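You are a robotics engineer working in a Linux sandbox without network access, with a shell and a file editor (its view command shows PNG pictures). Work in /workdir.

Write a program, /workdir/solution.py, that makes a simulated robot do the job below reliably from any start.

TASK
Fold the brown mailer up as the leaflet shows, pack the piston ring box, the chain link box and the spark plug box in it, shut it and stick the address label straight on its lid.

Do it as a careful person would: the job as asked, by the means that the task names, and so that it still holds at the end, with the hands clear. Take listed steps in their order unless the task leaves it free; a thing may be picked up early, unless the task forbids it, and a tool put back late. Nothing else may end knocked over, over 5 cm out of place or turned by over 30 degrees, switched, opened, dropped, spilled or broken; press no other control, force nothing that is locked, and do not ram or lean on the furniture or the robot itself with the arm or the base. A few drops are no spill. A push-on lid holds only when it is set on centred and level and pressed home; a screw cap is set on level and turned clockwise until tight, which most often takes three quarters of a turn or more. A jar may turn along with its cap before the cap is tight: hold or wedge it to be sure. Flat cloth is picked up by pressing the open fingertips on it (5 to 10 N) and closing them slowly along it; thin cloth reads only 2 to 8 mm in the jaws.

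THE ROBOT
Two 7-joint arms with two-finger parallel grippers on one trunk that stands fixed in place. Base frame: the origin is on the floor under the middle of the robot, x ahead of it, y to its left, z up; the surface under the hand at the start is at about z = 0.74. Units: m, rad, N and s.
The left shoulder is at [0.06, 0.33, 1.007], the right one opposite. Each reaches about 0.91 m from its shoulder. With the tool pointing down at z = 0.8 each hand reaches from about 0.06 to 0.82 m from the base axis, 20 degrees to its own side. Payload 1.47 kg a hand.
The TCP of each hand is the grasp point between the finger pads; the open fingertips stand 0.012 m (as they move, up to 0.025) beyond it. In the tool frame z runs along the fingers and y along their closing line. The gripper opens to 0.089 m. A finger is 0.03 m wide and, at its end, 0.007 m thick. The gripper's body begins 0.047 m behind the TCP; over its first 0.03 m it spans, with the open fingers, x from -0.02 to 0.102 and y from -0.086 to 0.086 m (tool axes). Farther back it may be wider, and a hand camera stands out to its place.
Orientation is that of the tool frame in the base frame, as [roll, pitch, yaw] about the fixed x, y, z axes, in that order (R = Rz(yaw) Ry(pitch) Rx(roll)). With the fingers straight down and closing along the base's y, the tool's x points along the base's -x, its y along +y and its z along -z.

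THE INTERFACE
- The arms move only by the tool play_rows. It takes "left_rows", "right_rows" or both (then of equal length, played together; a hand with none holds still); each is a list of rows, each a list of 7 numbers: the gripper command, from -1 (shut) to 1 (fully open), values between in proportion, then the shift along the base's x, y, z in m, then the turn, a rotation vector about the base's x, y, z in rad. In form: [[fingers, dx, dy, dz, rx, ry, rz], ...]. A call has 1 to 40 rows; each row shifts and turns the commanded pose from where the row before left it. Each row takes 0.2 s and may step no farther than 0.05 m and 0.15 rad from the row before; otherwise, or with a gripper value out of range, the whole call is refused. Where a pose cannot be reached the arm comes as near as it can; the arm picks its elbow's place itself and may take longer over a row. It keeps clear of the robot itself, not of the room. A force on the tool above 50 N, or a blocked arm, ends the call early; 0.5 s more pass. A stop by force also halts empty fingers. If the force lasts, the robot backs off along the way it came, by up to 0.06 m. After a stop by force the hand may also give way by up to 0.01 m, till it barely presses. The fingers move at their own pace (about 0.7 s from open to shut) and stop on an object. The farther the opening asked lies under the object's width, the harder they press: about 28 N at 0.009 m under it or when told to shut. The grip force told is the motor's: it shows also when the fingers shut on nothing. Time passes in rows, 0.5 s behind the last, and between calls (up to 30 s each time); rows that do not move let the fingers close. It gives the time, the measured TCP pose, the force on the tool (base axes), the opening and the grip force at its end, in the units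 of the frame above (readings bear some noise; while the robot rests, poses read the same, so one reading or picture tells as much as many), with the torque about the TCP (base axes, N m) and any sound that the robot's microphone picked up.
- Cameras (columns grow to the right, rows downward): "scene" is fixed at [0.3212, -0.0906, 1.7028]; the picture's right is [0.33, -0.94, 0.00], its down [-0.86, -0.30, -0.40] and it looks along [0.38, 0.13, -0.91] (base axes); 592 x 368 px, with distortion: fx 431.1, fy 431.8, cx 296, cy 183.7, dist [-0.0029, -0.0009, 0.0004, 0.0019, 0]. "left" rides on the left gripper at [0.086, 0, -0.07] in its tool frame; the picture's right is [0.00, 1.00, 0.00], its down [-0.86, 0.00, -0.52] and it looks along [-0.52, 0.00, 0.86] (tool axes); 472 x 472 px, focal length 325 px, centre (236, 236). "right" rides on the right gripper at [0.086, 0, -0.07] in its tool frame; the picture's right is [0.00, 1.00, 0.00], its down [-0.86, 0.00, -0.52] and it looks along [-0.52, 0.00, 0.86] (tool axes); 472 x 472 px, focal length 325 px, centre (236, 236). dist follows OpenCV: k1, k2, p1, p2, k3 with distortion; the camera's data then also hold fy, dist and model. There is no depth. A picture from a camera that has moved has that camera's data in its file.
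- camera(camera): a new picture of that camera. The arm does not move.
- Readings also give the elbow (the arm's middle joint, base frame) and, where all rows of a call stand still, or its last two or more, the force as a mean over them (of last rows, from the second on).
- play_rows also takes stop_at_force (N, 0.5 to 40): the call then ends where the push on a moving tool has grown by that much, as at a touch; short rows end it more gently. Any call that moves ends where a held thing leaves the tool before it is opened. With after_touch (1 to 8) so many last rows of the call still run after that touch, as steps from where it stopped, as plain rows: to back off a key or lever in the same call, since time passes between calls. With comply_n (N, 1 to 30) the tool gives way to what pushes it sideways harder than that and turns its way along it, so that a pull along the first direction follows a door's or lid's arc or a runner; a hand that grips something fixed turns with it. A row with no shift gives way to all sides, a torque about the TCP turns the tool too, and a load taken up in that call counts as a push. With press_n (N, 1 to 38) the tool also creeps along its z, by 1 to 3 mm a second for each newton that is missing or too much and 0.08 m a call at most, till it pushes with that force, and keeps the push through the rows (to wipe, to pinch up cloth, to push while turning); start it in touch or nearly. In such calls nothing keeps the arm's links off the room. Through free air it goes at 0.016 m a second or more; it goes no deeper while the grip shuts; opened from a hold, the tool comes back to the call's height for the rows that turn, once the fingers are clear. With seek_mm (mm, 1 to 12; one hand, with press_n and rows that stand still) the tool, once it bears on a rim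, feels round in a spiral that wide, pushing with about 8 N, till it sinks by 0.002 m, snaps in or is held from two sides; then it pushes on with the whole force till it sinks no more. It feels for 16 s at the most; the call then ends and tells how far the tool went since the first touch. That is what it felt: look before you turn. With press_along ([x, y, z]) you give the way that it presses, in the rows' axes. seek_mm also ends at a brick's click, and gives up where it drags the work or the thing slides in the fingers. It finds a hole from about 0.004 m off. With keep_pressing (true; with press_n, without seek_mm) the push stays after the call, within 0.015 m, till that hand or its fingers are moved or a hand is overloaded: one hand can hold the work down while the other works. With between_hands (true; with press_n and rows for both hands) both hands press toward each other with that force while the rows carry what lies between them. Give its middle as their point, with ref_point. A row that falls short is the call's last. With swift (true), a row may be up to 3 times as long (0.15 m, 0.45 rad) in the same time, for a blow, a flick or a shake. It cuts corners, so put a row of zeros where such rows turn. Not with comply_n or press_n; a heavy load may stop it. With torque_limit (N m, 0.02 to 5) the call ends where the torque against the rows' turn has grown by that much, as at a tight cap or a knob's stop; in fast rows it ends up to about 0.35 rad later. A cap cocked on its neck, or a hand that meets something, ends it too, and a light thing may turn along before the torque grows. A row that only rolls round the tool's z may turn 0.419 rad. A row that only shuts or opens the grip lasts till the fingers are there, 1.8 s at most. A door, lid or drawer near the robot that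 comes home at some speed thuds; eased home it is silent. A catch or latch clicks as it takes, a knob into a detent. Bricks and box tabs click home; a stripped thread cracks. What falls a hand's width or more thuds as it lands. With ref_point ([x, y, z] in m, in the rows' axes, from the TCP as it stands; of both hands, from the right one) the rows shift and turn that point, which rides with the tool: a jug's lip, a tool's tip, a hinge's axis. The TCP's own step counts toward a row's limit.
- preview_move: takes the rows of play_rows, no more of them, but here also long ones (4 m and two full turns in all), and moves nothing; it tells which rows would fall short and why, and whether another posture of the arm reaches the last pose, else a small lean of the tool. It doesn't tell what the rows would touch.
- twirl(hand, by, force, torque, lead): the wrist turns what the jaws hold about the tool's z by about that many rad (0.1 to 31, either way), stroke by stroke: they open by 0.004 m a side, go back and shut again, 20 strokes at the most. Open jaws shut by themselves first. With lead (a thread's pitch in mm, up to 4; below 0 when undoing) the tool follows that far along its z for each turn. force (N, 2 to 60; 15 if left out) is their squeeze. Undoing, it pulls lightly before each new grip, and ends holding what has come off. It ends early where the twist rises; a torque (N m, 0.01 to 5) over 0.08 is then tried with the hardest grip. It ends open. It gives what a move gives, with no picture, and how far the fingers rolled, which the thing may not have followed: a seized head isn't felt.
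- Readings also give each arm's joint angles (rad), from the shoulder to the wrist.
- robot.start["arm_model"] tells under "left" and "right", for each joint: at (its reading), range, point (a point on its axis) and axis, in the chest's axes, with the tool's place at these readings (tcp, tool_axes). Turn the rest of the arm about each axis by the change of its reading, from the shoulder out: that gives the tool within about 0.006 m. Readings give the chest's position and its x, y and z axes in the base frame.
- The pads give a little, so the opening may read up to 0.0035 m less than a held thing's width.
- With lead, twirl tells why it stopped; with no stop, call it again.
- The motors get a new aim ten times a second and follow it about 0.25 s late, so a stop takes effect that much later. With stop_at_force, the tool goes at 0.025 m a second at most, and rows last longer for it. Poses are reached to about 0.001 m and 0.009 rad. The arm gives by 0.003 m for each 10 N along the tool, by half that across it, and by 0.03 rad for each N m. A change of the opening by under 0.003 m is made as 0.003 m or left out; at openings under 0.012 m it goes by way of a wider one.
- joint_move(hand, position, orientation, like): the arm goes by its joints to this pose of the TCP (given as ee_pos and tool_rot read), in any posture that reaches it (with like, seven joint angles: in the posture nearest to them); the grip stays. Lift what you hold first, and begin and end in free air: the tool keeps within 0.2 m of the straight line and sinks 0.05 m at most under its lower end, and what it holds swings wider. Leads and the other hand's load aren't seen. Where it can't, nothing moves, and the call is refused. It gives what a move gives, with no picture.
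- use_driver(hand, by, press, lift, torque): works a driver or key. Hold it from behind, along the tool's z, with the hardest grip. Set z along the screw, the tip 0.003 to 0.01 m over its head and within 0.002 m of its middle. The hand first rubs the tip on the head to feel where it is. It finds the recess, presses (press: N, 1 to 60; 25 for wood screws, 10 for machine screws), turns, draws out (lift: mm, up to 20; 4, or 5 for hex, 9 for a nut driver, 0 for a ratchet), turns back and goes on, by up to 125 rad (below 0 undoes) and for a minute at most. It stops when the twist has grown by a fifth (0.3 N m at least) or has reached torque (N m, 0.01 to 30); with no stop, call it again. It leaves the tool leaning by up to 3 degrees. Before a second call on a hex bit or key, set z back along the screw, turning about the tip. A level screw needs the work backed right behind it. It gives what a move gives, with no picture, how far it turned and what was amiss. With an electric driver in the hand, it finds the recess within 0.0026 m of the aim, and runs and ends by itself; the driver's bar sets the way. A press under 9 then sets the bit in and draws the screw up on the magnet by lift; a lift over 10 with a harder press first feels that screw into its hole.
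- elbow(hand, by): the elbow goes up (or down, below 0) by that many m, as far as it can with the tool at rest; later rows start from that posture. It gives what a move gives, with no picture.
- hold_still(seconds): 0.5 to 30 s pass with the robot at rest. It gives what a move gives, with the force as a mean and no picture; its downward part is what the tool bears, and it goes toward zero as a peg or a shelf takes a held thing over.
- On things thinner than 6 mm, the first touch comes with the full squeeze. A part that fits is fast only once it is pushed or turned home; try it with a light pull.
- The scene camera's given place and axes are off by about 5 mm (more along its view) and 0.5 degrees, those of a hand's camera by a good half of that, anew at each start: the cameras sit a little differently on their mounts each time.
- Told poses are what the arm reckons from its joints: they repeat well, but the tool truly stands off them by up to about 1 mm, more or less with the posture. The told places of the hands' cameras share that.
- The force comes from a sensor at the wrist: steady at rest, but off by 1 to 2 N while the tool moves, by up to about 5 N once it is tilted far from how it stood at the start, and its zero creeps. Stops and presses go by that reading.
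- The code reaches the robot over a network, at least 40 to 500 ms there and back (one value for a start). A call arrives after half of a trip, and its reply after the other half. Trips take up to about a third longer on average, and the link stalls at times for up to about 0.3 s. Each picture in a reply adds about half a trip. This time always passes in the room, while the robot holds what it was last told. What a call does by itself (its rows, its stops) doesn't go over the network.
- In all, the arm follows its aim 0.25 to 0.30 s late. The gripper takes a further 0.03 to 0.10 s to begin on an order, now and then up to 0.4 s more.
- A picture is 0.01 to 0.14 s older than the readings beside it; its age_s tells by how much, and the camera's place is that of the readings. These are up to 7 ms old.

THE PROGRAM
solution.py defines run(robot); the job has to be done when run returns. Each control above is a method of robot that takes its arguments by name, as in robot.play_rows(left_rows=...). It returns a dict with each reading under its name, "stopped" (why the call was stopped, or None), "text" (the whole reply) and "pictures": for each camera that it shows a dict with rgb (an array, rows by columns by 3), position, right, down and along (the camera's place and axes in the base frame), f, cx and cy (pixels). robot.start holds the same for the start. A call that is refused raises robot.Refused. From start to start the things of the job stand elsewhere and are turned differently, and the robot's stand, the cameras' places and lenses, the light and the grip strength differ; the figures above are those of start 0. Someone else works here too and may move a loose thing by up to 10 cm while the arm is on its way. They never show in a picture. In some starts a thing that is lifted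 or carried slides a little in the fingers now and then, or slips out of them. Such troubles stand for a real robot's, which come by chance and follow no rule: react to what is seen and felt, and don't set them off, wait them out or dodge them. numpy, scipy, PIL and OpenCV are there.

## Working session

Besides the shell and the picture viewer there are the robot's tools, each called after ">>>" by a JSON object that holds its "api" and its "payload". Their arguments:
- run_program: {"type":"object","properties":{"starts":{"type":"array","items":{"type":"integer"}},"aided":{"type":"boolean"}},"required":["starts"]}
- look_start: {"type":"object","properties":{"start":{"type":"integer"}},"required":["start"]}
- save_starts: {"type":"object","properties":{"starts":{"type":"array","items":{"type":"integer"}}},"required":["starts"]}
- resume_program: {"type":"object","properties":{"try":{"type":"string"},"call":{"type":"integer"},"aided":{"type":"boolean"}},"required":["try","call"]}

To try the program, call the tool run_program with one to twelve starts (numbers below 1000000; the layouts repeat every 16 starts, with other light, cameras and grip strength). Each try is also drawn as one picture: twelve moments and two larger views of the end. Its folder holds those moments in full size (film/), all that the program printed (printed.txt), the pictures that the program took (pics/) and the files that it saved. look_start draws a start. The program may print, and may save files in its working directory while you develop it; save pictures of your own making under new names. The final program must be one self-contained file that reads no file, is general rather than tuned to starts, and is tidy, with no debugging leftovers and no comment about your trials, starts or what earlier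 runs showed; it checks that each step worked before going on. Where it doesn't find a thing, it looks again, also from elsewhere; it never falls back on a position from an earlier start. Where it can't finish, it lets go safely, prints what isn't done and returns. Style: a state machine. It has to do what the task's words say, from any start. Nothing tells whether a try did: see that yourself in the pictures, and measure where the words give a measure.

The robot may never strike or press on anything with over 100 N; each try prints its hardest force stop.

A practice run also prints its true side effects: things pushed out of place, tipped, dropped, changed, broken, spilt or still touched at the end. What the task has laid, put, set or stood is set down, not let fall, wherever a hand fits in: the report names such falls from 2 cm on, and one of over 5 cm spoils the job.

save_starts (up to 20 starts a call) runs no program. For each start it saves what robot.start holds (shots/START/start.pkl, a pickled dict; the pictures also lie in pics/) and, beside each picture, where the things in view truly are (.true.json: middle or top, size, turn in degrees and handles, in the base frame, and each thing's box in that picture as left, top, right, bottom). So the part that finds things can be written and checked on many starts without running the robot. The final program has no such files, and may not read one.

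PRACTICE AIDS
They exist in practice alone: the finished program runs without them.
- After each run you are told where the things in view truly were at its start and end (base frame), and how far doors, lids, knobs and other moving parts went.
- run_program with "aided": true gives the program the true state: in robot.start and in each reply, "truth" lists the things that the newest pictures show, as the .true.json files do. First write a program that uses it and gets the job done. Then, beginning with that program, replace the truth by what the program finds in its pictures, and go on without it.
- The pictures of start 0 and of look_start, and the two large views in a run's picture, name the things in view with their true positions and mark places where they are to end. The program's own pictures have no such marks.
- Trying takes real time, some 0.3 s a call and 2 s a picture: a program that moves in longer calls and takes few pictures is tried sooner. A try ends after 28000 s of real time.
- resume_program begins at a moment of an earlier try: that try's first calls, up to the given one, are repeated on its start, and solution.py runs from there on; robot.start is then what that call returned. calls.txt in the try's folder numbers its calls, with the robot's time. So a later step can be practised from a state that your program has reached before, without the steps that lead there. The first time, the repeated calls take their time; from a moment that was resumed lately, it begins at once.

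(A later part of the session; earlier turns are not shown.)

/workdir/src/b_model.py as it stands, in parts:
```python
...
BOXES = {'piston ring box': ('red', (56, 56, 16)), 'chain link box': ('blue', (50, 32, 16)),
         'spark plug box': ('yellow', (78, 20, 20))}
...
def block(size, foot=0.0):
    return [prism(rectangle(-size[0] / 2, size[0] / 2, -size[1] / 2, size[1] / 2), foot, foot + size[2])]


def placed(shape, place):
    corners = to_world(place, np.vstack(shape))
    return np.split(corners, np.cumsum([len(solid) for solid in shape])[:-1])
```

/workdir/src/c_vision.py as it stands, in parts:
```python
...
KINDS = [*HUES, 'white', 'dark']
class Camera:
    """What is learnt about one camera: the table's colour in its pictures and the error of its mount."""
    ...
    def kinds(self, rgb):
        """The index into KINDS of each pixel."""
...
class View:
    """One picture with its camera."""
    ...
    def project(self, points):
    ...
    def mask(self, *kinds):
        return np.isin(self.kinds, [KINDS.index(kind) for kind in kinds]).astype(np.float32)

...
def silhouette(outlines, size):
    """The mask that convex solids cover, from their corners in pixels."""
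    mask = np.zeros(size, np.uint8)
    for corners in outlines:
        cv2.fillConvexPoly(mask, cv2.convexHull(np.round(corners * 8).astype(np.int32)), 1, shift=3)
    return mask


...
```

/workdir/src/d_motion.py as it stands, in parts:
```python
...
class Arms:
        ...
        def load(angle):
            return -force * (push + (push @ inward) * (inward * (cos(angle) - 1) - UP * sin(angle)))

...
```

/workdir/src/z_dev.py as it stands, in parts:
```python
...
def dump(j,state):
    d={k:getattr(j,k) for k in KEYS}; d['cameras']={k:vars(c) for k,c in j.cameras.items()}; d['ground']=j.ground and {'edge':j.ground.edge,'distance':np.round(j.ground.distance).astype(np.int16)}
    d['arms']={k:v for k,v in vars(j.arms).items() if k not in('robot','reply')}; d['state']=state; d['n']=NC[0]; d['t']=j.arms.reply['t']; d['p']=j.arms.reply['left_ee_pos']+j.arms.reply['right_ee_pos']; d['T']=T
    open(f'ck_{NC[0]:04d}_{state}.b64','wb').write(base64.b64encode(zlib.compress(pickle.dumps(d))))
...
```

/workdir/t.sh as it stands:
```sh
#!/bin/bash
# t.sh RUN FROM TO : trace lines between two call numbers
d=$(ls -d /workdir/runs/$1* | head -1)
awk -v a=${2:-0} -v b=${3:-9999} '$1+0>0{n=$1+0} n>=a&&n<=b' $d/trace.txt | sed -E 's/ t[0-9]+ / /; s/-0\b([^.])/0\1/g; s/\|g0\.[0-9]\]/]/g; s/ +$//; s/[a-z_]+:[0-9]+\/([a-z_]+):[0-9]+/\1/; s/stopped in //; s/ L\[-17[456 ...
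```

```bash
cd /workdir; for s in 8; do W=220 ./t.sh 091_start$s 0 24; done; echo ----; grep -n "TROUBLE\|STATE" runs/091_start10/trace.txt | tail -12; W=220 ./t.sh 091_start10 450 470; echo ---; W=220 ./t.sh 091_start15 425 442
```

```text
STATE survey 0 1
1 step_asid L[-600 290 341|0 0 0|g88.7] R[600 289 340|0 0 0|g88.7] M -48 614 -35 0
3 survey:991 L[-72 608 199|0 0 0] R[600 289 340|0 0 0|g88.7] M -48 614 -35 0
4 survey:992 L[-72 608 31|0 -1 0] R[600 289 340|0 0 0|g88.7] M -48 614 -35 0
5 survey:993 L[-72 609 4|0 0 1] R[600 289 340|0 0 0|g88.7] M -48 614 -35 0 row 13 (left hand): the force on the tool changed
6 survey:995 L[-72 609 241|0 0 0] R[600 289 340|0 0 0|g88.7] M -48 614 -35 0
7 survey:999 L[-113 648 269|0 0 0] R[600 289 340|0 0 0|g88.7] M -48 614 -35 0
9 survey:999 L[-43 658 268|0 1 1] R[600 289 340|0 0 0|g88.7] M -48 614 -35 0
11 survey:999 L[-43 578 269|0 0 0] R[600 289 340|0 0 0|g88.7] M -48 614 -35 0
13 step_asid L[-600 288 339|0 0 0] R[600 289 340|0 0 0|g88.7] M -48 614 -35 0
14 survey:991 L[-600 289 339|0 0 0] R[-72 608 201|0 0 0] M -48 614 -35 0
15 survey:992 L[-600 289 339|0 0 0] R[-71 608 30|0 0 0] M -48 614 -35 0
16 survey:993 L[-600 289 339|0 0 0] R[-71 608 2|0 0 1] M -48 614 -35 0 row 13 (right hand): the force on the tool change
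17 survey:995 L[-600 289 339|0 0 0] R[-71 607 236|0 0 0] M -48 614 -35 0  right hand out of reach, approached as far as the arm can: row 6 (row 6: the arm is stretched; short by 0.007 m and 0.0 rad)
TROUBLE a move was cut short (out of reach)
STATE recover 17 1
STATE survey 17 1
18 step_asid L[-600 289 339|0 0 0] R[-70 606 241|0 0 0] M -48 614 -35 0  right hand out of reach, approached as far as the arm can: row 1 (row 1: the arm is stretched; short by 0.039 m and 0.0 rad)
TROUBLE a move was cut short (out of reach)
STATE recover 18 1
STATE survey 18 1
19 step_asid L[-600 289 339|0 0 0] R[-70 606 243|0 0 0] M -48 614 -35 0  right hand out of reach, approached as far as the arm can: row 1 (row 1: the arm is stretched; short by 0.037 m and 0.0 rad)
TROUBLE a move was cut short (out of reach)
STATE recover 19 1
STATE survey 19 1
20 step_asid L[-600 289 339|0 0 0] R[-68 605 245|0 0 0] M -48 614 -35 0  right hand out of reach, approached as far as the arm can: row 1 (row 1: the arm is stretched; short by 0.035 m and 0.0 rad)
TROUBLE a move was cut short (out of reach)
STATE recover 20 1
STATE survey 20 1
21 step_asid L[-600 289 339|0 0 0] R[-68 605 250|0 0 1] M -48 614 -35 0  right hand out of reach, approached as far as the arm can: row 1 (row 1: the arm is stretched; short by 0.031 m and 0.0 rad)
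TROUBLE a move was cut short (out of reach)
END recover 21
----
446:STATE recover 463 -1
451:STATE pack 470 -1
455:TROUBLE a move was cut short (out of reach)
456:STATE recover 473 -1
461:STATE pack 480 -1
465:TROUBLE a move was cut short (out of reach)
466:STATE recover 483 -1
471:STATE pack 490 -1
475:TROUBLE a move was cut short (out of reach)
476:STATE recover 493 -1
481:STATE pack 500 -1
485:TROUBLE a move was cut short (out of reach)
451 pick L[-106 771 40|0 -1 0|g39.9] R[175 489 249|0 0 0|g13.9] M -1 479 0 0
452 pick L[-106 770 14|0 -1 0|g39.9] R[175 489 249|0 0 0|g13.9] M -1 479 0 0
453 grip L[-105 771 14|0 0 0|g20.1/17] R[175 489 249|0 0 0|g13.9] M -1 479 0 0
454 pick L[-106 771 40|0 0 0|g20.1/17] R[175 489 249|0 0 0|g13.9] M -1 479 0 0
455 park L[-131 720 45|0 0 0|g20.1/17] R[175 489 249|0 0 0|g13.9] M -1 479 0 0
456 set_down L[-131 720 18|0 0 0|g20.1/17] R[175 489 249|0 0 0|g13.9] M -1 479 0 0
457 set_down L[-130 720 14|1 0 0|g20.1/17] R[175 489 249|0 0 0|g13.9] M -1 479 0 0 row 4 (left hand): the force on the tool changed
458 grip L[-130 720 14|0 0 0|g25.1] R[175 489 249|0 0 0|g13.9] M -1 479 0 0
459 set_down L[-131 719 42|0 0 0|g25.1] R[175 489 249|0 0 0|g13.9] M -1 479 0 0
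460 park L[-130 719 95|0 0 0|g25.1] R[175 489 249|0 0 0|g13.9] M -1 479 0 0
STATE pack 460 -1
461 pick L[-131 719 95|0 0 0|g88.8] R[175 489 249|0 0 0|g13.9] M -1 479 0 0
  SEE spark plug box None err
463 step_asid L[-130 720 210|0 0 0|g88.8] R[175 489 274|0 0 0|g13.9] M -1 479 0 0  left hand out of reach, approached as far as the arm can: row 4 (row 4: the arm is stretched; short by 0.034 m and 0.0 rad)
TROUBLE a move was cut short (out of reach)
STATE recover 463 -1
464 back_off L[-130 718 211|0 0 0|g88.8] R[175 489 274|0 0 0|g13.9] M -1 479 0 0  left hand out of reach, approached as far as the arm can: row 1 (row 1: the arm is stretched; short by 0.005 m and 0.0 rad)
465 back_off L[-138 694 211|0 0 0|g88.8] R[175 489 274|0 0 0|g13.9] M -1 479 0 0
466 home M -1 0 0 0
  LOOK () err 0.7 0.7 0.2 LI=-33/-36 TU=0/1 cpu0.7
STATE pack 470 -1
---
425 set_down L[36 21 39|0 0 0|g37.2] M 2 -1 0 0
426 pack:1409 L[-200 -11 130|1 0 0|g37.2] M 2 -1 0 0
427 home M 2 -1 0 0
428 home M 2 -1 0 0
429 straighte M 2 -1 0 0  joint_move
  LOOK () err 0.3 -0.4 -0.2 LI=-32/-34 TU=1/1 cpu1.0
STATE pack 433 -1
434 pick L[-357 777 94|0 0 -1|g88.9] R[166 538 250|1 0 1|g14.0] M -7 529 0 0
  SEE spark plug box None err
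436 step_asid L[-357 777 250|0 0 0|g88.9] R[166 537 280|1 0 1|g14.0] M -7 529 0 0  left hand out of reach, approached as far as the arm can: row 5 (row 5: the arm is stretched; short by 0.031 m and 0.0 rad)
TROUBLE a move was cut short (out of reach)
STATE recover 436 -1
437 home M 0 0 0 0
  LOOK () err 0.3 0.5 -0.2 LI=-31/-34 TU=1/1 cpu0.8
STATE pack 441 -1
442 pick L[-357 777 94|1 0 0|g88.9] R[169 539 250|1 0 1|g14.0] M -7 529 0 0
  SEE spark plug box None err
```

```bash
cd /workdir; cat kin.py
```

```text
import numpy as np, pickle
from scipy.spatial.transform import Rotation as Rot
MODEL=pickle.load(open('/workdir/shots/13/start.pkl','rb'))['arm_model']; CH=np.array([0,0,1.007])
def fk(h,j,m=MODEL):
    m=m[h]; R=np.eye(3); t=np.zeros(3); P=[];A=[]
    for p,a,d in zip(np.array(m['point']),np.array(m['axis']),np.array(j)-m['at']):
        P.append(R@p+t); A.append(R@a); r=Rot.from_rotvec(a/np.linalg.norm(a)*d).as_matrix(); t=t+R@(p-r@p); R=R@r
    return R@m['tcp']+t+CH,R@np.array(m['tool_axes']).T,np.array(P)+CH,np.array(A)
def jac(h,j,m=MODEL):
    p,R,P,A=fk(h,j,m); return np.vstack([np.cross(A,p-P).T,A.T])
from scipy.optimize import least_squares
def ik(h,p,R,j0,sw=None):
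    rg=np.array(MODEL[h]['range']); sh=np.array(MODEL[h]['point'][0])+CH
    def res(j):
        q,Q,P,A=fk(h,j); r=np.r_[(q-p)*5,Rot.from_matrix(Q@R.T).as_rotvec()]
        return np.r_[r,0.5*(swivel(P)-sw)] if sw is not None else r
    o=least_squares(res,np.clip(j0,rg[:,0]-2,rg[:,1]+2),method='trf',max_nfev=40); return o.x,np.linalg.norm(o.fun)
def swivel(P):
    u=P[5]-P[0]; u/=np.linalg.norm(u); e=P[3]-P[0]; up=np.array([0,0,1.]); up-=up@u*u; up/=np.linalg.norm(up); return np.arctan2(e@np.cross(up,u),e@up)
def scan(h,q,c=(0.46,-0.05),sws=(-60,-40,-20,0,20,40,60)):
    from lib import axes,rz
    M=rz(-90); R=M@axes(q); p=np.r_[c,0.74]+M@np.array(q[:3])/1000-R[:,2]*0.0245; sg=1 if h=='left' else -1
    a=-sg*np.arctan2(p[1]-0.33*sg,p[0]-0.06); j0=np.array([a,0.3,0,1.8,0,1.0,a+sg*np.radians(q[5]-90)]); j0,_=ik(h,p,R,j0,0.); out=[]
    for s in sws:
        j,e=ik(h,p,R,j0,np.radians(s)); out.append(f'{s}:'+('  x  ' if e>0.01 else f'{j[6]:.2f}'+('' if abs(j[4])<2.5 and j[3]<3.1 and j[5]>-1.6 else '!')))
    print(h,q,' '.join(out),'| J',np.round(j0,2))
```

```bash
cd /workdir; ls runs/091_start10/pics | tail -30 | tr '\n' ' '; echo; ls runs/091_start15/pics | tail -20 | tr '\n' ' '; echo; W=220 ./t.sh 091_start14 540 560; cat mont.py; cat big.py
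```

```text
530_left.json 530_left.png 531_right.json 531_right.png 532_left.json 532_left.png 533_right.json 533_right.png 535_left.json 535_left.png 541_left.json 541_left.png 542_right.json 542_right.png 543_left.json 543_left.png 544_right.json 544_right.png 546_left.json 546_left.png 551_left.json 551_left.png 552_right.json 552_right.png 553_left.json 553_left.png 554_right.json 554_right.png 556_left.json 556_left.png 
505_left.json 505_left.png 506_right.json 506_right.png 507_left.json 507_left.png 508_right.json 508_right.png 510_left.json 510_left.png 514_left.json 514_left.png 515_right.json 515_right.png 516_left.json 516_left.png 517_right.json 517_right.png 519_left.json 519_left.png 
540 shut:1517 L[-190 95 120|-1 0 0|g88.8] R[15 -56 50|1 2 7|g89.5] M 0 -5 0 0
541 shut:1517 L[-190 95 120|-1 0 0|g88.8] R[15 -54 48|2 3 9|g89.9/3] M 0 -5 0 0
542 wait L[-190 95 120|-1 0 0|g88.8] R[14 -54 48|2 3 9|g89.9/3] M 0 -6 0 0
543 shut:1521 L[-190 95 120|-1 0 0|g88.8] R[15 -58 73|0 0 0|g88.8] M 0 -6 0 0
544 home M 0 -6 0 0
545 straighte M 0 -6 0 0  joint_move
546 look L[-175 -70 250|0 0 0|g88.8] R[175 -70 250|0 0 0|g88.8] M 0 -6 0 0
549 look L[-175 91 250|0 1 0|g88.8] R[175 90 250|0 0 1|g88.8] M 0 -6 0 0
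552 look M 0 -6 0 0
  LOOK () err -0.5 -0.6 -0.5 LI=92/91 TU=107/88 Rwi=95/96 Lwi=95/94 cpu1.9
STATE push_parcel 552 -1
553 push_parc:1541 L[-175 15 250|-1 0 0|g88.8] R[19 -69 161|0 0 1|g88.8] M 0 1 0 0  right hand out of reach, approached as far as the arm can: row 12 (row 12: joint 7 at its end (1 is at the shoulder); short by 0.008 m a
TROUBLE a move was cut short (out of reach)
STATE recover 553 -1
554 back_off L[-175 15 250|0 0 0|g88.8] R[20 -68 201|0 0 1|g88.8] M 0 1 0 0
555 back_off L[-175 15 250|0 0 0|g88.8] R[20 -68 201|0 0 0|g88.8] M 0 1 0 0
556 home M 0 1 0 0
557 straighte M 0 1 0 0  joint_move
  LOOK () err -0.3 -1.0 -0.4 cpu0.9
STATE push_parcel 559 -1
560 push_parc:1541 R[20 -68 161|0 0 0|g88.8] M 0 1 0 0  right hand out of reach, approached as far as the arm can: row 12 (row 12: joint 7 at its end (1 is at the shoulder); short by 0.008 m and 0.052 rad)
TROUBLE a move was cut short (out of reach)
STATE recover 560 -1
import sys, cv2, numpy as np
def mont(files,out,cols=3,scale=1.0,label=True):
    ims=[cv2.imread(f) for f in files]
    h=max(i.shape[0] for i in ims); w=max(i.shape[1] for i in ims)
    o=[]
    for f,i in zip(files,ims):
        c=np.zeros((h,w,3),np.uint8); c[:i.shape[0],:i.shape[1]]=i
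        if scale!=1: c=cv2.resize(c,None,fx=scale,fy=scale,interpolation=cv2.INTER_CUBIC if scale>1 else cv2.INTER_AREA)
        if label: cv2.putText(c,f.split('/')[-1][:-4],(4,14),cv2.FONT_HERSHEY_SIMPLEX,0.5,(0,255,255),1)
        o.append(c)
    while len(o)%cols: o.append(np.zeros_like(o[0]))
    cv2.imwrite(out,np.vstack([np.hstack(o[i:i+cols]) for i in range(0,len(o),cols)]))
if __name__=='__main__':
    mont(sys.argv[4:],sys.argv[1],int(sys.argv[2]),float(sys.argv[3]))
import sys,re,glob
for d in sorted(glob.glob(f'/workdir/runs/{sys.argv[1]}*')):
    last=None; out=[]; st=''
    for l in open(d+'/trace.txt'):
        if l.startswith('STATE'): st=l.split()[1]
        if l.startswith('  LOOK'):
            last=None; e=re.search(r'err (\S+) (\S+) (\S+)',l)
            if e and (max(abs(float(e[1])),abs(float(e[2])))>2.2 or abs(float(e[3]))>1.2): out.append(f'{n} {st} LOOKERR {e[0]}')
            continue
        m=re.match(r'(\d+) t\d+ (\S+) L\[[^|]*\|([^|]*)\|[^]]*\] R\[[^|]*\|([^|]*)\|[^]]*\] M (\S+) (\S+) (\S+) (\S+)',l)
        if not m: continue
        n=m[1]; p=[float(x) for x in m.groups()[4:]]
        if st not in('survey','clear_table','square_up','pack','take_label') and last and not m[2].startswith(('home','revi')) and (max(abs(a-b) for a,b in zip(p[:2],last))>5 or abs(p[2]-last[2])>2.5 or p[3]>2.5) and abs(p[0])<150 and abs(last[0])<150: out.append(f'{n} {m[2]} M {last}->{p}')
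        if 'passed its' in l or 'blocked' in l or 'out of reach' in l: out.append(f'{n} {m[2]} STOP {l[m.end():][:90].strip()}')
        last=p
    print(d[-12:],*out[:int(sys.argv[2]) if len(sys.argv)>2 else 12],sep='\n  ')
```

```bash
cd /workdir; python3 mont.py tmp/m.png 2 1 runs/091_start10/pics/556_left.png runs/091_start15/pics/519_left.png; grep -n "TROUBLE\|STATE" runs/091_start12/trace.txt | tail -42 | tr '\n' ';'
```

```text
1:STATE survey 0 1;24:STATE clear_table 33 1;38:STATE clear_table 45 1;40:STATE square_up 45 1;105:STATE front_wall 118 1;141:STATE back_wall 156 1;213:STATE ears 232 1;245:STATE side_wall 264 1;284:STATE lock_side 303 1;310:STATE ears 329 -1;342:STATE side_wall 361 -1;381:STATE lock_side 400 -1;424:TROUBLE the tabs have not clicked into the slots;425:STATE recover 442 -1;437:STATE lock_side 456 -1;472:STATE shift_mailer 491 -1;482:STATE pack 501 -1;502:STATE pack 523 -1;515:STATE pack 535 -1;536:STATE pack 558 -1;556:STATE fold_wing 580 1;578:STATE fold_wing 604 -1;600:STATE shut 628 -1;642:TROUBLE the lid does not stay shut;643:STATE recover 672 -1;646:STATE shut 675 -1;649:TROUBLE the front wall is not between the jaws;650:STATE recover 677 -1;655:STATE shut 682 -1;658:TROUBLE the front wall is not between the jaws;659:STATE recover 684 -1;664:STATE shut 689 -1;667:TROUBLE the front wall is not between the jaws;
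```

View /workdir/tmp/m.png

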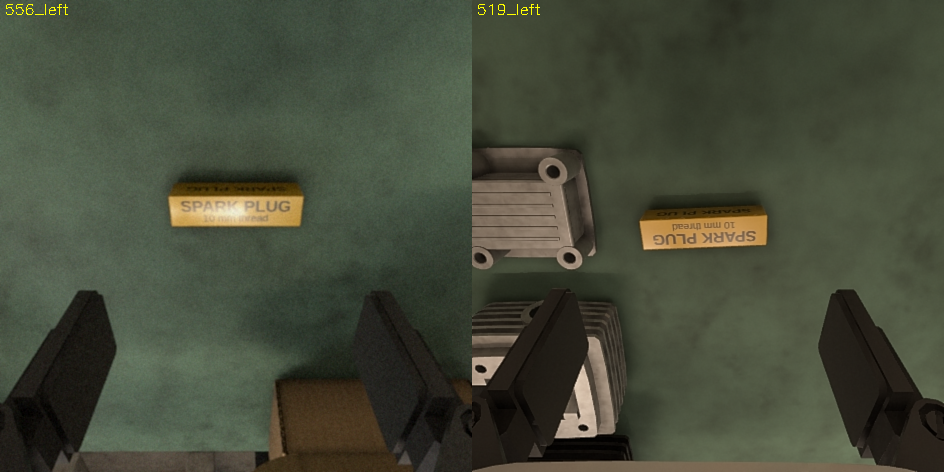

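```bash
cd /workdir; cat runs/091_start10/pics/556_left.json; cat > tmp/kinds.py <<'E'
import sys,json,cv2,numpy as np
sys.path.insert(0,'/workdir')
src=''.join(open(f'/workdir/src/{n}.py').read() for n in('a_head','b_model','c_vision'))
exec(src)
PAL=np.array([(60,120,60),(150,150,150),(40,90,150),(0,0,255),(255,80,0),(0,255,255),(255,255,255),(0,0,0)],np.uint8)
out=[]
for f in sys.argv[1:]:
    rgb=cv2.imread(f)[...,::-1].astype(np.float32); c=Camera(); k=c.kinds(rgb)
    log=np.log(cv2.GaussianBlur(rgb,(0,0),0.7)+4); hue=log[...,[0,2]]-log[...,[1]]-c.tint[:2]
    print(c.tint); print(np.round(hue[218,180:300:12].T,2)); print(rgb[218,180:300:12].T)
    out.append(cv2.resize(PAL[k][150:280,140:330],None,fx=2.5,fy=2.5,interpolation=0))
cv2.imwrite('/workdir/tmp/m.png',np.hstack(out))
E
python3 tmp/kinds.py runs/091_start10/pics/556_left.png runs/091_start15/pics/519_left.png
```

```text
{"position": [0.8073, 0.1304, 0.9287], "right": [0.0015, -1.0, 0.0036], "down": [-0.8551, 0.0006, 0.5184], "along": [-0.5184, -0.0039, -0.8551], "f": 324.7, "cx": 236.0, "cy": 236.0, "age_s": 0.018}[-0.15367174 -0.20714879  4.3885903 ]
[[ 0.37  0.36  0.32  0.28  0.26  0.26  0.3   0.32  0.37  0.38]
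 [-0.38 -0.31 -0.17 -0.11 -0.04 -0.01 -0.08 -0.14 -0.38 -0.44]]
[[207. 218. 212. 226. 217. 218. 173. 188. 199. 192.]
 [166. 177. 177. 201. 195. 196. 148. 159. 158. 153.]
 [ 91. 104. 120. 144. 152. 158. 110. 113.  85.  78.]]
[-0.084342   -0.27149677  4.23036   ]
[[ 0.45  0.47  0.46  0.45  0.41  0.39  0.37  0.37  0.37  0.38]
 [-1.29 -1.23 -1.23 -1.01 -0.67 -0.55 -0.38 -0.38 -0.39 -0.45]]
[[ 76.  79.  86.  98. 150. 175. 197. 196. 190. 189.]
 [ 52.  51.  54.  63. 108. 130. 148. 146. 141. 138.]
 [  8.   5.   0.   6.  40.  59.  78.  75.  70.  65.]]
```

View /workdir/tmp/m.png

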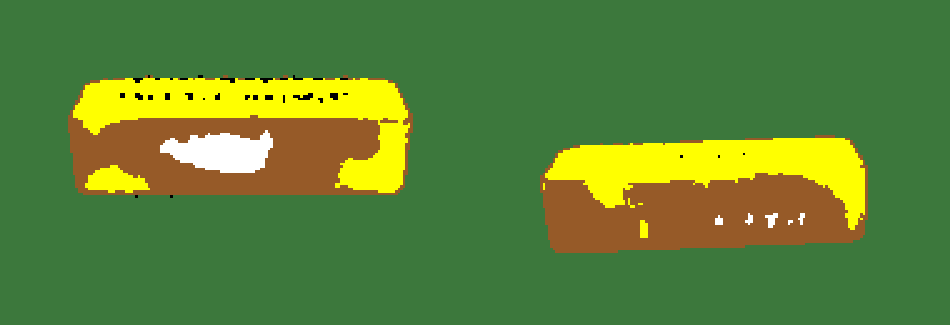

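```bash
cd /workdir; cat > tmp/glare.py <<'E'
import sys,json,cv2,re,glob,numpy as np
src=''.join(open(f'/workdir/src/{n}.py').read() for n in('a_head','b_model','c_vision'))
exec(src)
def pic(f):
    d=json.load(open(f[:-4]+'.json')); d['rgb']=cv2.imread(f)[...,::-1]; return d
def light(v): return np.log(cv2.GaussianBlur(v.rgb,(0,0),0.7)+4).mean(-1)-v.camera.tint[2]
crops=[]
for d in sorted(glob.glob('/workdir/runs/09[01]*')+glob.glob('/workdir/runs/089*')):
    n=0; o=[]
    for l in open(d+'/trace.txt'):
        m=re.match(r'(\d+) t',l)
        if m: n=int(m[1])
        m=re.match(r'  SEE (.*box) (\S+) (\S+) (\S+) err',l)
        if m and m[2]!='None':
            v=View(pic(f'{d}/pics/{n+1:03d}_left.png'),Camera(),0); col,size=BOXES[m[1]]
            sil=silhouette([v.project(s) for s in placed(block(size),[float(x) for x in m.groups()[1:]])],v.kinds.shape)>0
            L=light(v); c=sil&(v.kinds==KINDS.index('card'))
            o.append(f"{col[0]}{(v.kinds[sil]==KINDS.index(col)).mean():.2f}"+(f"(c{c.sum()/sil.sum():.2f} L{np.percentile(L[c],20):.2f})" if c.sum()>0.1*sil.sum() else ''))
    mx=[]
    for f in sorted(glob.glob(d+'/pics/*_right.png'))[::4]:
        v=View(pic(f),Camera(),0); c=cv2.erode(v.mask('card'),np.ones((7,7)))>0
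        if c.sum()>8000: mx.append(np.percentile(light(v)[c],[50,95,99.5]))
    print(d[-11:],*o,'| card',np.round(np.max(mx,0),2))
E
python3 tmp/glare.py
```

```text
Traceback (most recent call last):
  File "/workdir/tmp/glare.py", line 15, in <module>
    v=View(pic(f'{d}/pics/{n+1:03d}_left.png'),Camera(),0); col,size=BOXES[m[1]]
           ~~~^^^^^^^^^^^^^^^^^^^^^^^^^^^^^^^^
  File "/workdir/tmp/glare.py", line 5, in pic
    d=json.load(open(f[:-4]+'.json')); d['rgb']=cv2.imread(f)[...,::-1]; return d
                ~~~~^^^^^^^^^^^^^^^^
FileNotFoundError: [Errno 2] No such file or directory: '/workdir/runs/089_start0/pics/401_left.json'
```

```bash
cd /workdir; ls runs/089_start0/pics | grep png | sed -n '100,130p' | tr '\n' ' '; grep -n -B1 "SEE" runs/089_start0/trace.txt | cut -c1-80; sed -n 395,405p runs/089_start0/calls.txt
```

```text
386-400 t900 pack:1372/pick:1091 L[-246 815 95|1 -1 0|g76.5] R[158 509 250|-0 0 
387:  SEE piston ring box -245.6 814.6 -128.4 err 0.4 0.6 -0.4
--
399-412 t920 pack:1372/pick:1091 L[-249 745 95|0 -0 -0|g75.5] R[158 509 250|-0 0
400:  SEE piston ring box -249.8 743.9 -180.6 err 0.2 -0.1 -0.6
--
422-437 t974 pack:1372/pick:1091 L[-330 562 94|1 -0 -0|g51.5] R[158 510 250|-0 0
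423:  SEE chain link box -331.1 561.4 77.9 err -0.1 -0.6 -0.1
--
444-461 t1024 pack:1372/pick:1091 L[-336 791 95|1 -0 -0|g40.0] R[159 510 250|-0 
445:  SEE spark plug box -338.6 789.5 -87.6 err -0.6 -0.5 -0.6
--
457-473 t1045 pack:1372/pick:1091 L[-340 744 95|1 -0 -0|g88.8] R[159 510 250|-0 
458:  SEE spark plug box -341.0 745.9 -89.8 err -1.0 -0.1 0.2
--
567-  FIT 266.2 710.1 -10.1 unsure 0.1 0.1 0.2 met 0.97
568:  SEE address label 266.2 710.1 -10.1 err 0.2 0.1 -0.1
--
624-  FIT 20.1 481.7 -3.8 unsure 0.2 0.1 0.2 met 0.94
625:  SEE address label 20.1 481.7 -3.8 err 0.1 -0.3 -0.8
395 890.5 s play_rows
396 892.4 s joint_move
397 893.9 s joint_move
398 894.2 s camera
399 894.5 s camera
400 899.6 s play_rows
401 899.7 s camera
402 901.2 s play_rows
403 903.3 s play_rows
404 905.3 s play_rows
405 906.8 s play_rows
```

```bash
cd /workdir; ls runs/089_start0/pics | grep -c png;  ls runs/089_start0/pics | grep png | tr '\n' ' ' | cut -c1-900; ls runs/089_start0 | head -50 | tr '\n' ' '; ls runs/091_start10/pics | grep -c png
```

```text
98
000_left.png 000_right.png 000_scene.png 003_scene.png 004_scene.png 012_left.png 015_left.png 018_left.png 028_right.png 031_right.png 034_right.png 038_scene.png 040_scene.png 042_scene.png 044_scene.png 049_left.png 050_right.png 065_left.png 066_right.png 080_left.png 081_right.png 083_right.png 092_right.png 118_left.png 119_right.png 121_left.png 122_right.png 127_left.png 133_left.png 148_left.png 150_left.png 184_left.png 185_right.png 187_left.png 188_right.png 192_right.png 199_right.png 221_right.png 223_right.png 264_right.png 266_right.png 294_left.png 295_right.png 297_left.png 304_left.png 325_left.png 327_left.png 369_left.png 371_left.png 406_left.png 407_right.png 409_left.png 410_right.png 413_left.png 420_left.png 447_left.png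 448_right.png 450_left.png 463_left.png 472_right.png 484_left.png 485_right.png 486_left.png 487_right.png 489_left.png 498_right.png 509_left
calls.txt ck_0033_clear_table.b64 ck_0033_square_up.b64 ck_0063_front_wall.b64 ck_0099_back_wall.b64 ck_0158_ears.b64 ck_0189_side_wall.b64 ck_0228_lock_side.b64 ck_0254_ears.b64 ck_0285_side_wall.b64 ck_0326_lock_side.b64 ck_0350_recover.b64 ck_0363_lock_side.b64 ck_0399_pack.b64 ck_0411_pack.b64 ck_0436_pack.b64 ck_0460_pack.b64 ck_0472_pack.b64 ck_0497_fold_wing.b64 ck_0521_fold_wing.b64 ck_0545_shut.b64 ck_0588_take_label.b64 ck_0597_lay_label.b64 ck_0611_smooth_label.b64 ck_0648_None.b64 film film.png pics printed.txt solution.py trace.txt 97
```

```bash
cd /workdir; cat > tmp/glare.py <<'E'
import sys,json,cv2,re,glob,numpy as np
src=''.join(open(f'/workdir/src/{n}.py').read() for n in('a_head','b_model','c_vision'))
exec(src)
def pic(f):
    d=json.load(open(f[:-4]+'.json')); d['rgb']=cv2.imread(f)[...,::-1]; return d
def light(v): return np.log(cv2.GaussianBlur(v.rgb,(0,0),0.7)+4).mean(-1)-v.camera.tint[2]
crops=[]; files=[]
for d in sorted(glob.glob('/workdir/runs/09[01]*')+glob.glob('/workdir/runs/08[5-9]*')):
    o=[]; seen=set()
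    for f in sorted(glob.glob(d+'/pics/*_left.png')):
        j=json.load(open(f[:-4]+'.json')); k=tuple(np.round(j['position'][:2],2))
        if abs(j['position'][2]-0.9287)<0.006 and k not in seen:
            seen.add(k); crops.append(cv2.imread(f)[140:280,150:322]); files.append(f)
    mx=[]
    for f in sorted(glob.glob(d+'/pics/*_right.png'))[::2]:
        v=View(pic(f),Camera(),0); c=cv2.erode(v.mask('card'),np.ones((7,7)))>0
        if c.sum()>8000: mx.append(np.percentile(light(v)[c],[50,95,99.5]))
    if mx and d[-12:].count('09'): print(d[-11:],*o,'| card',np.round(np.max(mx,0),2))
json.dump(files,open('/workdir/tmp/boxpics.json','w'))
crops=crops[:64]
while len(crops)%8: crops.append(crops[0]*0)
cv2.imwrite('/workdir/tmp/m.png',np.vstack([np.hstack(crops[i:i+8]) for i in range(0,len(crops),8)]))
E
python3 tmp/glare.py
```

```text
/090_start1 | card [0.68 0.78 0.82]
/090_start2 | card [0.37 0.44 0.48]
/090_start4 | card [0.47 0.51 0.53]
/090_start5 | card [0.51 0.58 0.61]
/090_start6 | card [0.34 0.48 0.5 ]
/090_start7 | card [0.7  0.77 0.8 ]
091_start10 | card [0.38 0.43 0.45]
091_start11 | card [0.48 0.58 0.61]
091_start12 | card [0.56 0.63 0.66]
091_start14 | card [0.39 0.44 0.47]
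091_start15 | card [0.38 0.55 0.59]
/091_start8 | card [0.33 0.37 0.4 ]
```

View /workdir/tmp/m.png

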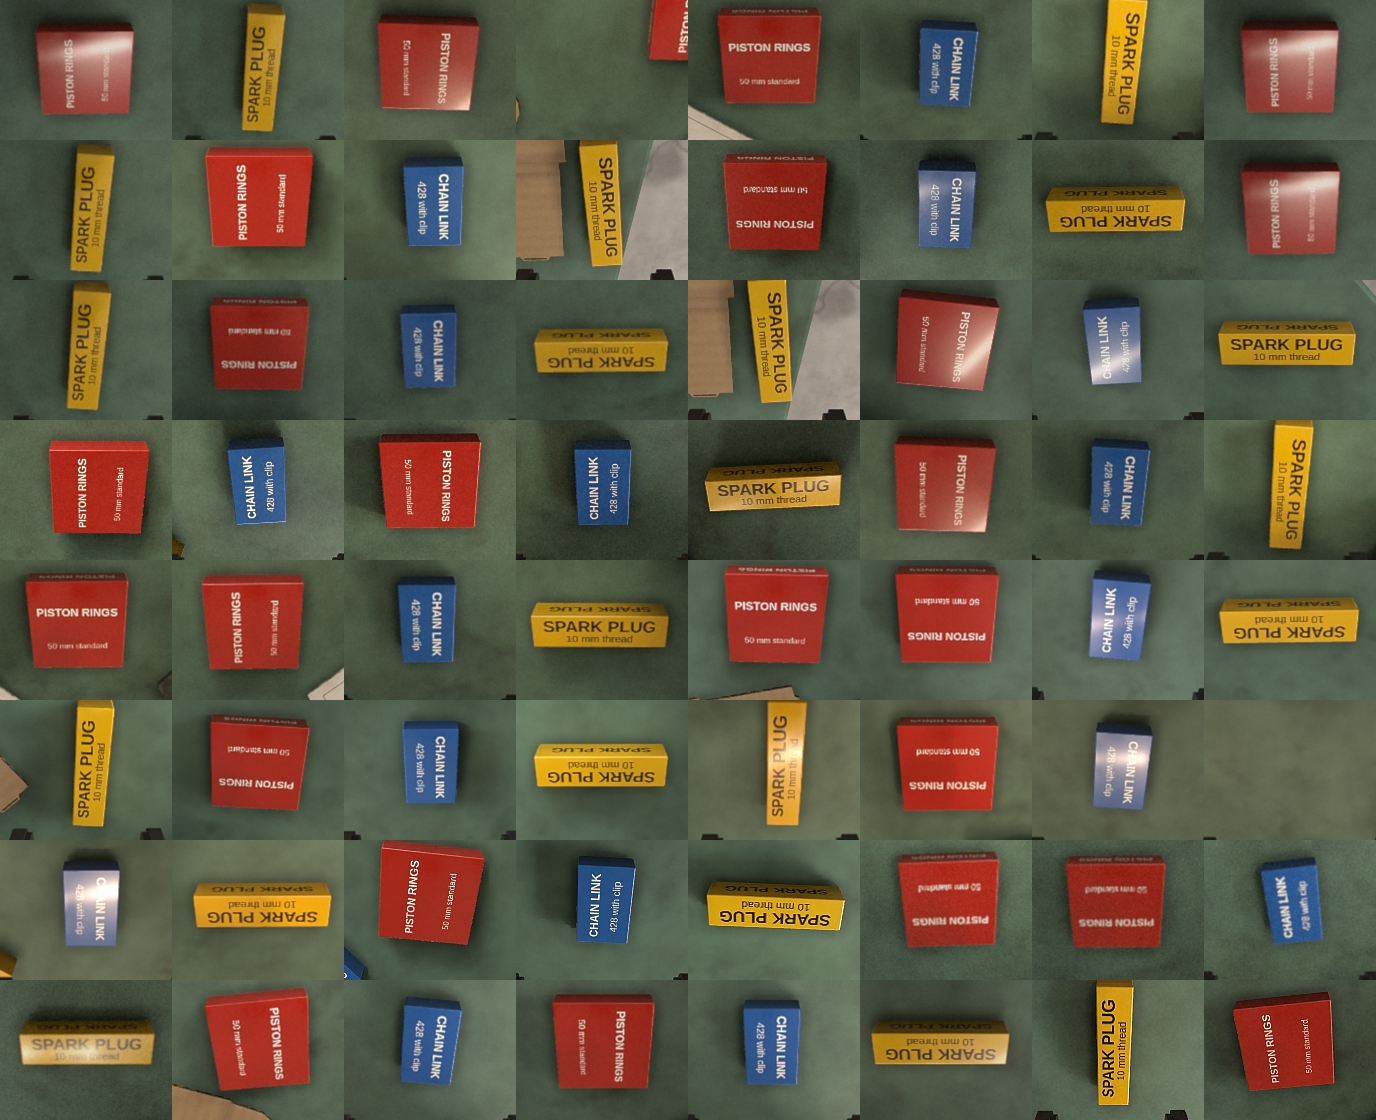

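```bash
cd /workdir; W=200 ./t.sh 091_start12 655 680; ls runs/091_start12/pics | grep png | tail -32 | tr '\n' ' '; grep -h "LI=.*Lwi" runs/08[89]*/trace.txt runs/09*/trace.txt | awk '{for(i=1;i<=NF;i++) if($i~/^LI=/){split($i,a,"[=/]"); if(a[3]>60) print}}' | cut -c1-100
```

```text
655 shut:1513 L[0 71 25|0 0 1|g88.7] R[14 -37 72|0 1 2|g60.8] M 0 0 0 0
656 shut:1514 L[-190 94 121|-1 0 1|g88.7] R[15 -37 71|0 0 2|g60.8] M 0 0 0 0
657 shut:1515 L[-190 95 120|0 0 1|g88.7] R[14 -56 66|0 0 2|g88.7] M 0 -3 0 0 LI=77 TU=100
658 shut:1517 L[-190 95 120|0 0 1|g88.7] R[14 -57 56|0 -1 2|g88.7] M 0 -3 0 0 LI=85 TU=94
659 shut:1517 L[-190 95 120|0 0 1|g88.7] R[15 -57 50|-1 -1 2|g88.7] M 0 -3 0 0 LI=92 TU=88
660 shut:1517 L[-190 95 120|0 0 1|g88.7] R[14 -55 49|0 0 5|g89.6/2] M 0 -3 0 0
661 shut:1517 L[-190 95 120|0 0 1|g88.7] R[14 -53 47|0 2 7|g89.9/4] M 0 -3 0 0
662 wait L[-190 95 120|0 0 1|g88.7] R[14 -53 47|-1 2 7|g89.9/3] M 0 -3 0 0
663 shut:1521 L[-190 95 120|0 0 1|g88.7] R[15 -57 73|-1 0 0|g88.7] M 0 -3 0 0
664 home M 0 -3 0 0
665 straighte M 0 -3 0 0  joint_move
666 look L[-175 -71 250|0 0 1|g88.7] R[175 -70 250|-1 0 0|g88.7] M 0 -3 0 0
669 look L[-175 90 250|0 0 1|g88.7] R[175 90 250|-1 -1 0|g88.7] M 0 -3 0 0
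672 look M 0 -3 0 0
  LOOK () err 0.4 -0.4 -0.2 LI=85/91 TU=91/88 Rwi=98/97 Lwi=96/93 cpu1.9
TROUBLE the lid does not stay shut
STATE recover 672 -1
673 home M 0 0 0 0
  LOOK () err 0.4 -2.1 -0.1 LI=85/91 TU=91/88 Rwi=98/97 Lwi=96/93 cpu0.6
STATE shut 675 -1
676 hold_fron L[-70 -55 109|-1 0 0|g23.6] M 0 2 0 0
677 hold_fron L[-45 -53 72|-1 -1 2|g23.6] M 3 1 0 0 row 12 (left hand): the force on the tool changed
TROUBLE the front wall is not between the jaws
STATE recover 677 -1
678 back_off L[-71 -55 101|-1 0 0|g23.6] M 3 1 0 0
679 back_off L[-71 -55 119|-1 0 0|g23.6] M 3 1 0 0
680 home M 3 1 0 0
  LOOK () err 0.7 -1.9 -0.2 LI=85/92 TU=91/88 Rwi=98/97 Lwi=96/93 cpu0.6
STATE shut 682 -1
601_right.png 612_left.png 613_right.png 614_left.png 615_right.png 617_left.png 625_right.png 634_left.png 635_right.png 636_left.png 638_right.png 642_left.png 657_left.png 658_right.png 660_left.png 661_right.png 667_right.png 682_left.png 683_right.png 685_left.png 686_right.png 691_right.png 728_left.png 729_right.png 731_left.png 732_right.png 735_left.png 736_right.png 742_left.png 743_right.png 749_left.png 750_right.png   LOOK () err -0.8 -2.7 -0.5 LI=143/91 TU=103/88 Rwi=95/95 Lwi=95/95 cpu2.5
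  LOOK () err -0.3 0.3 0.4 LI=86/91 TU=89/88 Rwi=97/95 Lwi=98/96 cpu2.1
  LOOK () err -1.3 0.5 0.5 LI=85/92 TU=90/88 Rwi=94/95 Lwi=95/95 cpu1.8
  LOOK () err -0.2 -1.2 -0.1 LI=92/91 TU=104/88 Rwi=96/96 Lwi=95/94 cpu2.5
  LOOK () err 0.6 -0.2 -0.4 LI=86/91 TU=90/88 Rwi=95/95 Lwi=96/94 cpu1.4
  LOOK () err 1.2 -1.1 -0.2 LI=92/91 TU=109/88 Rwi=98/96 Lwi=95/94 cpu2.3
  LOOK () err -0.6 -0.2 -0.0 LI=85/91 TU=90/88 Rwi=97/96 Lwi=96/94 cpu1.6
  LOOK () err -0.1 -1.9 -0.5 LI=92/91 TU=108/88 Rwi=101/96 Lwi=95/94 cpu2.6
  LOOK () err -0.4 -1.4 -0.7 LI=92/91 TU=109/88 Rwi=97/96 Lwi=95/95 cpu2.0
  LOOK () err -0.4 -1.6 0.2 LI=92/91 TU=108/88 Rwi=105/96 Lwi=96/94 cpu2.0
  LOOK () err 0.4 -0.4 -0.2 LI=85/91 TU=91/88 Rwi=98/97 Lwi=96/93 cpu1.9
  LOOK () err 0.4 -2.1 -0.1 LI=85/91 TU=91/88 Rwi=98/97 Lwi=96/93 cpu0.6
  LOOK () err 0.7 -1.9 -0.2 LI=85/92 TU=91/88 Rwi=98/97 Lwi=96/93 cpu0.6
  LOOK () err -0.1 -1.4 0.5 LI=85/92 TU=91/88 Rwi=98/97 Lwi=96/93 cpu0.7
  LOOK () err -0.5 -0.6 -0.5 LI=92/91 TU=107/88 Rwi=95/96 Lwi=95/94 cpu1.9
```

```bash
cd /workdir; cat ed.py; grep -n "pulled_in" src/*.py | cut -c1-170
```

```text
def edit(f,*pairs):
    f='/workdir/src/'+f; s=open(f).read()
    for a,b in zip(pairs[::2],pairs[1::2]):
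        if isinstance(a,tuple):
            i=s.index(a[0]); j=s.index(a[1],i) if a[1] else len(s); s=s[:i]+b+s[j:]
        else:
            assert s.count(a)==1,(f,s.count(a),a)
            s=s.replace(a,b)
    open(f,'w').write(s)
src/d_motion.py:220:    def pulled_in(self, hand, pose):
src/f_job.py:88:                    self.arms.go(hand, self.arms.pulled_in(hand, *mirrored(hand, [*spot, 300, 0, 0, 0])), still=1)
src/f_job.py:116:        goals = {hand: arms.pulled_in(hand, *mirrored(hand, HOME)) for hand in hands or SIDES}
src/f_job.py:206:                arms.go(hand, arms.pulled_in(hand, pose), step=45, still=1)
src/f_job.py:257:            arms.play({hand: [arms.pulled_in(hand, [*tips[hand], 130, 0, 0, bearings[hand]])] for hand in SIDES}, gap=0)
src/f_job.py:312:            over = arms.pulled_in(LEFT, np.r_[pose[:2], CARRY, pose[3:]])
src/f_job.py:314:            arms.go(LEFT, arms.pulled_in(LEFT, np.r_[arms.pose[LEFT][:2], high, arms.pose[LEFT][3:]]),
src/f_job.py:315:                    arms.pulled_in(LEFT, np.r_[over[:2], high, over[3:]]), over, step=45, still=1,
src/f_job.py:368:        arms.go(LEFT, *[arms.pulled_in(LEFT, np.r_[stop[:2], height, stop[3:]]) for stop in (arms.pose[LEFT], pose)],
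src/f_job.py:372:        arms.go(LEFT, arms.pulled_in(LEFT, np.r_[pose[:2], CARRY, pose[3:]]))
src/h_pack.py:22:        arms.go(LEFT, arms.pulled_in(LEFT, np.r_[start[:2], CARRY, start[3:]]), step=20)
src/h_pack.py:24:        arms.go(LEFT, arms.pulled_in(LEFT, np.r_[min(start[0], -250), start[1], CARRY, start[3:]]),
src/i_shut.py:38:        arms.go(hand, *mirrored(hand, [130, 20, 250, 0, 0, 0]), arms.pulled_in(hand, at(angle, 0, 70)), gap=WIDE_OPEN)
src/j_label.py:13:        arms.go(hand, arms.pulled_in(hand, fence(8, 150)), fence(8, 80), gap=(70, WIDE_OPEN)[axis])
src/j_label.py:28:            arms.go(RIGHT, arms.pulled_in(RIGHT, [x, -50, 200, 0, -10, 0]), gap=22, step=40, still=1)
src/j_label.py:71:            arms.go(LEFT, arms.pulled_in(LEFT, [*spot, 245, 0, 0, 180]), gap=0, still=1)
src/k_main.py:43:                arms.go(hand, arms.pulled_in(hand, np.r_[pose[:2], max(pose[2], 120), pose[3:]]), step=10)
```

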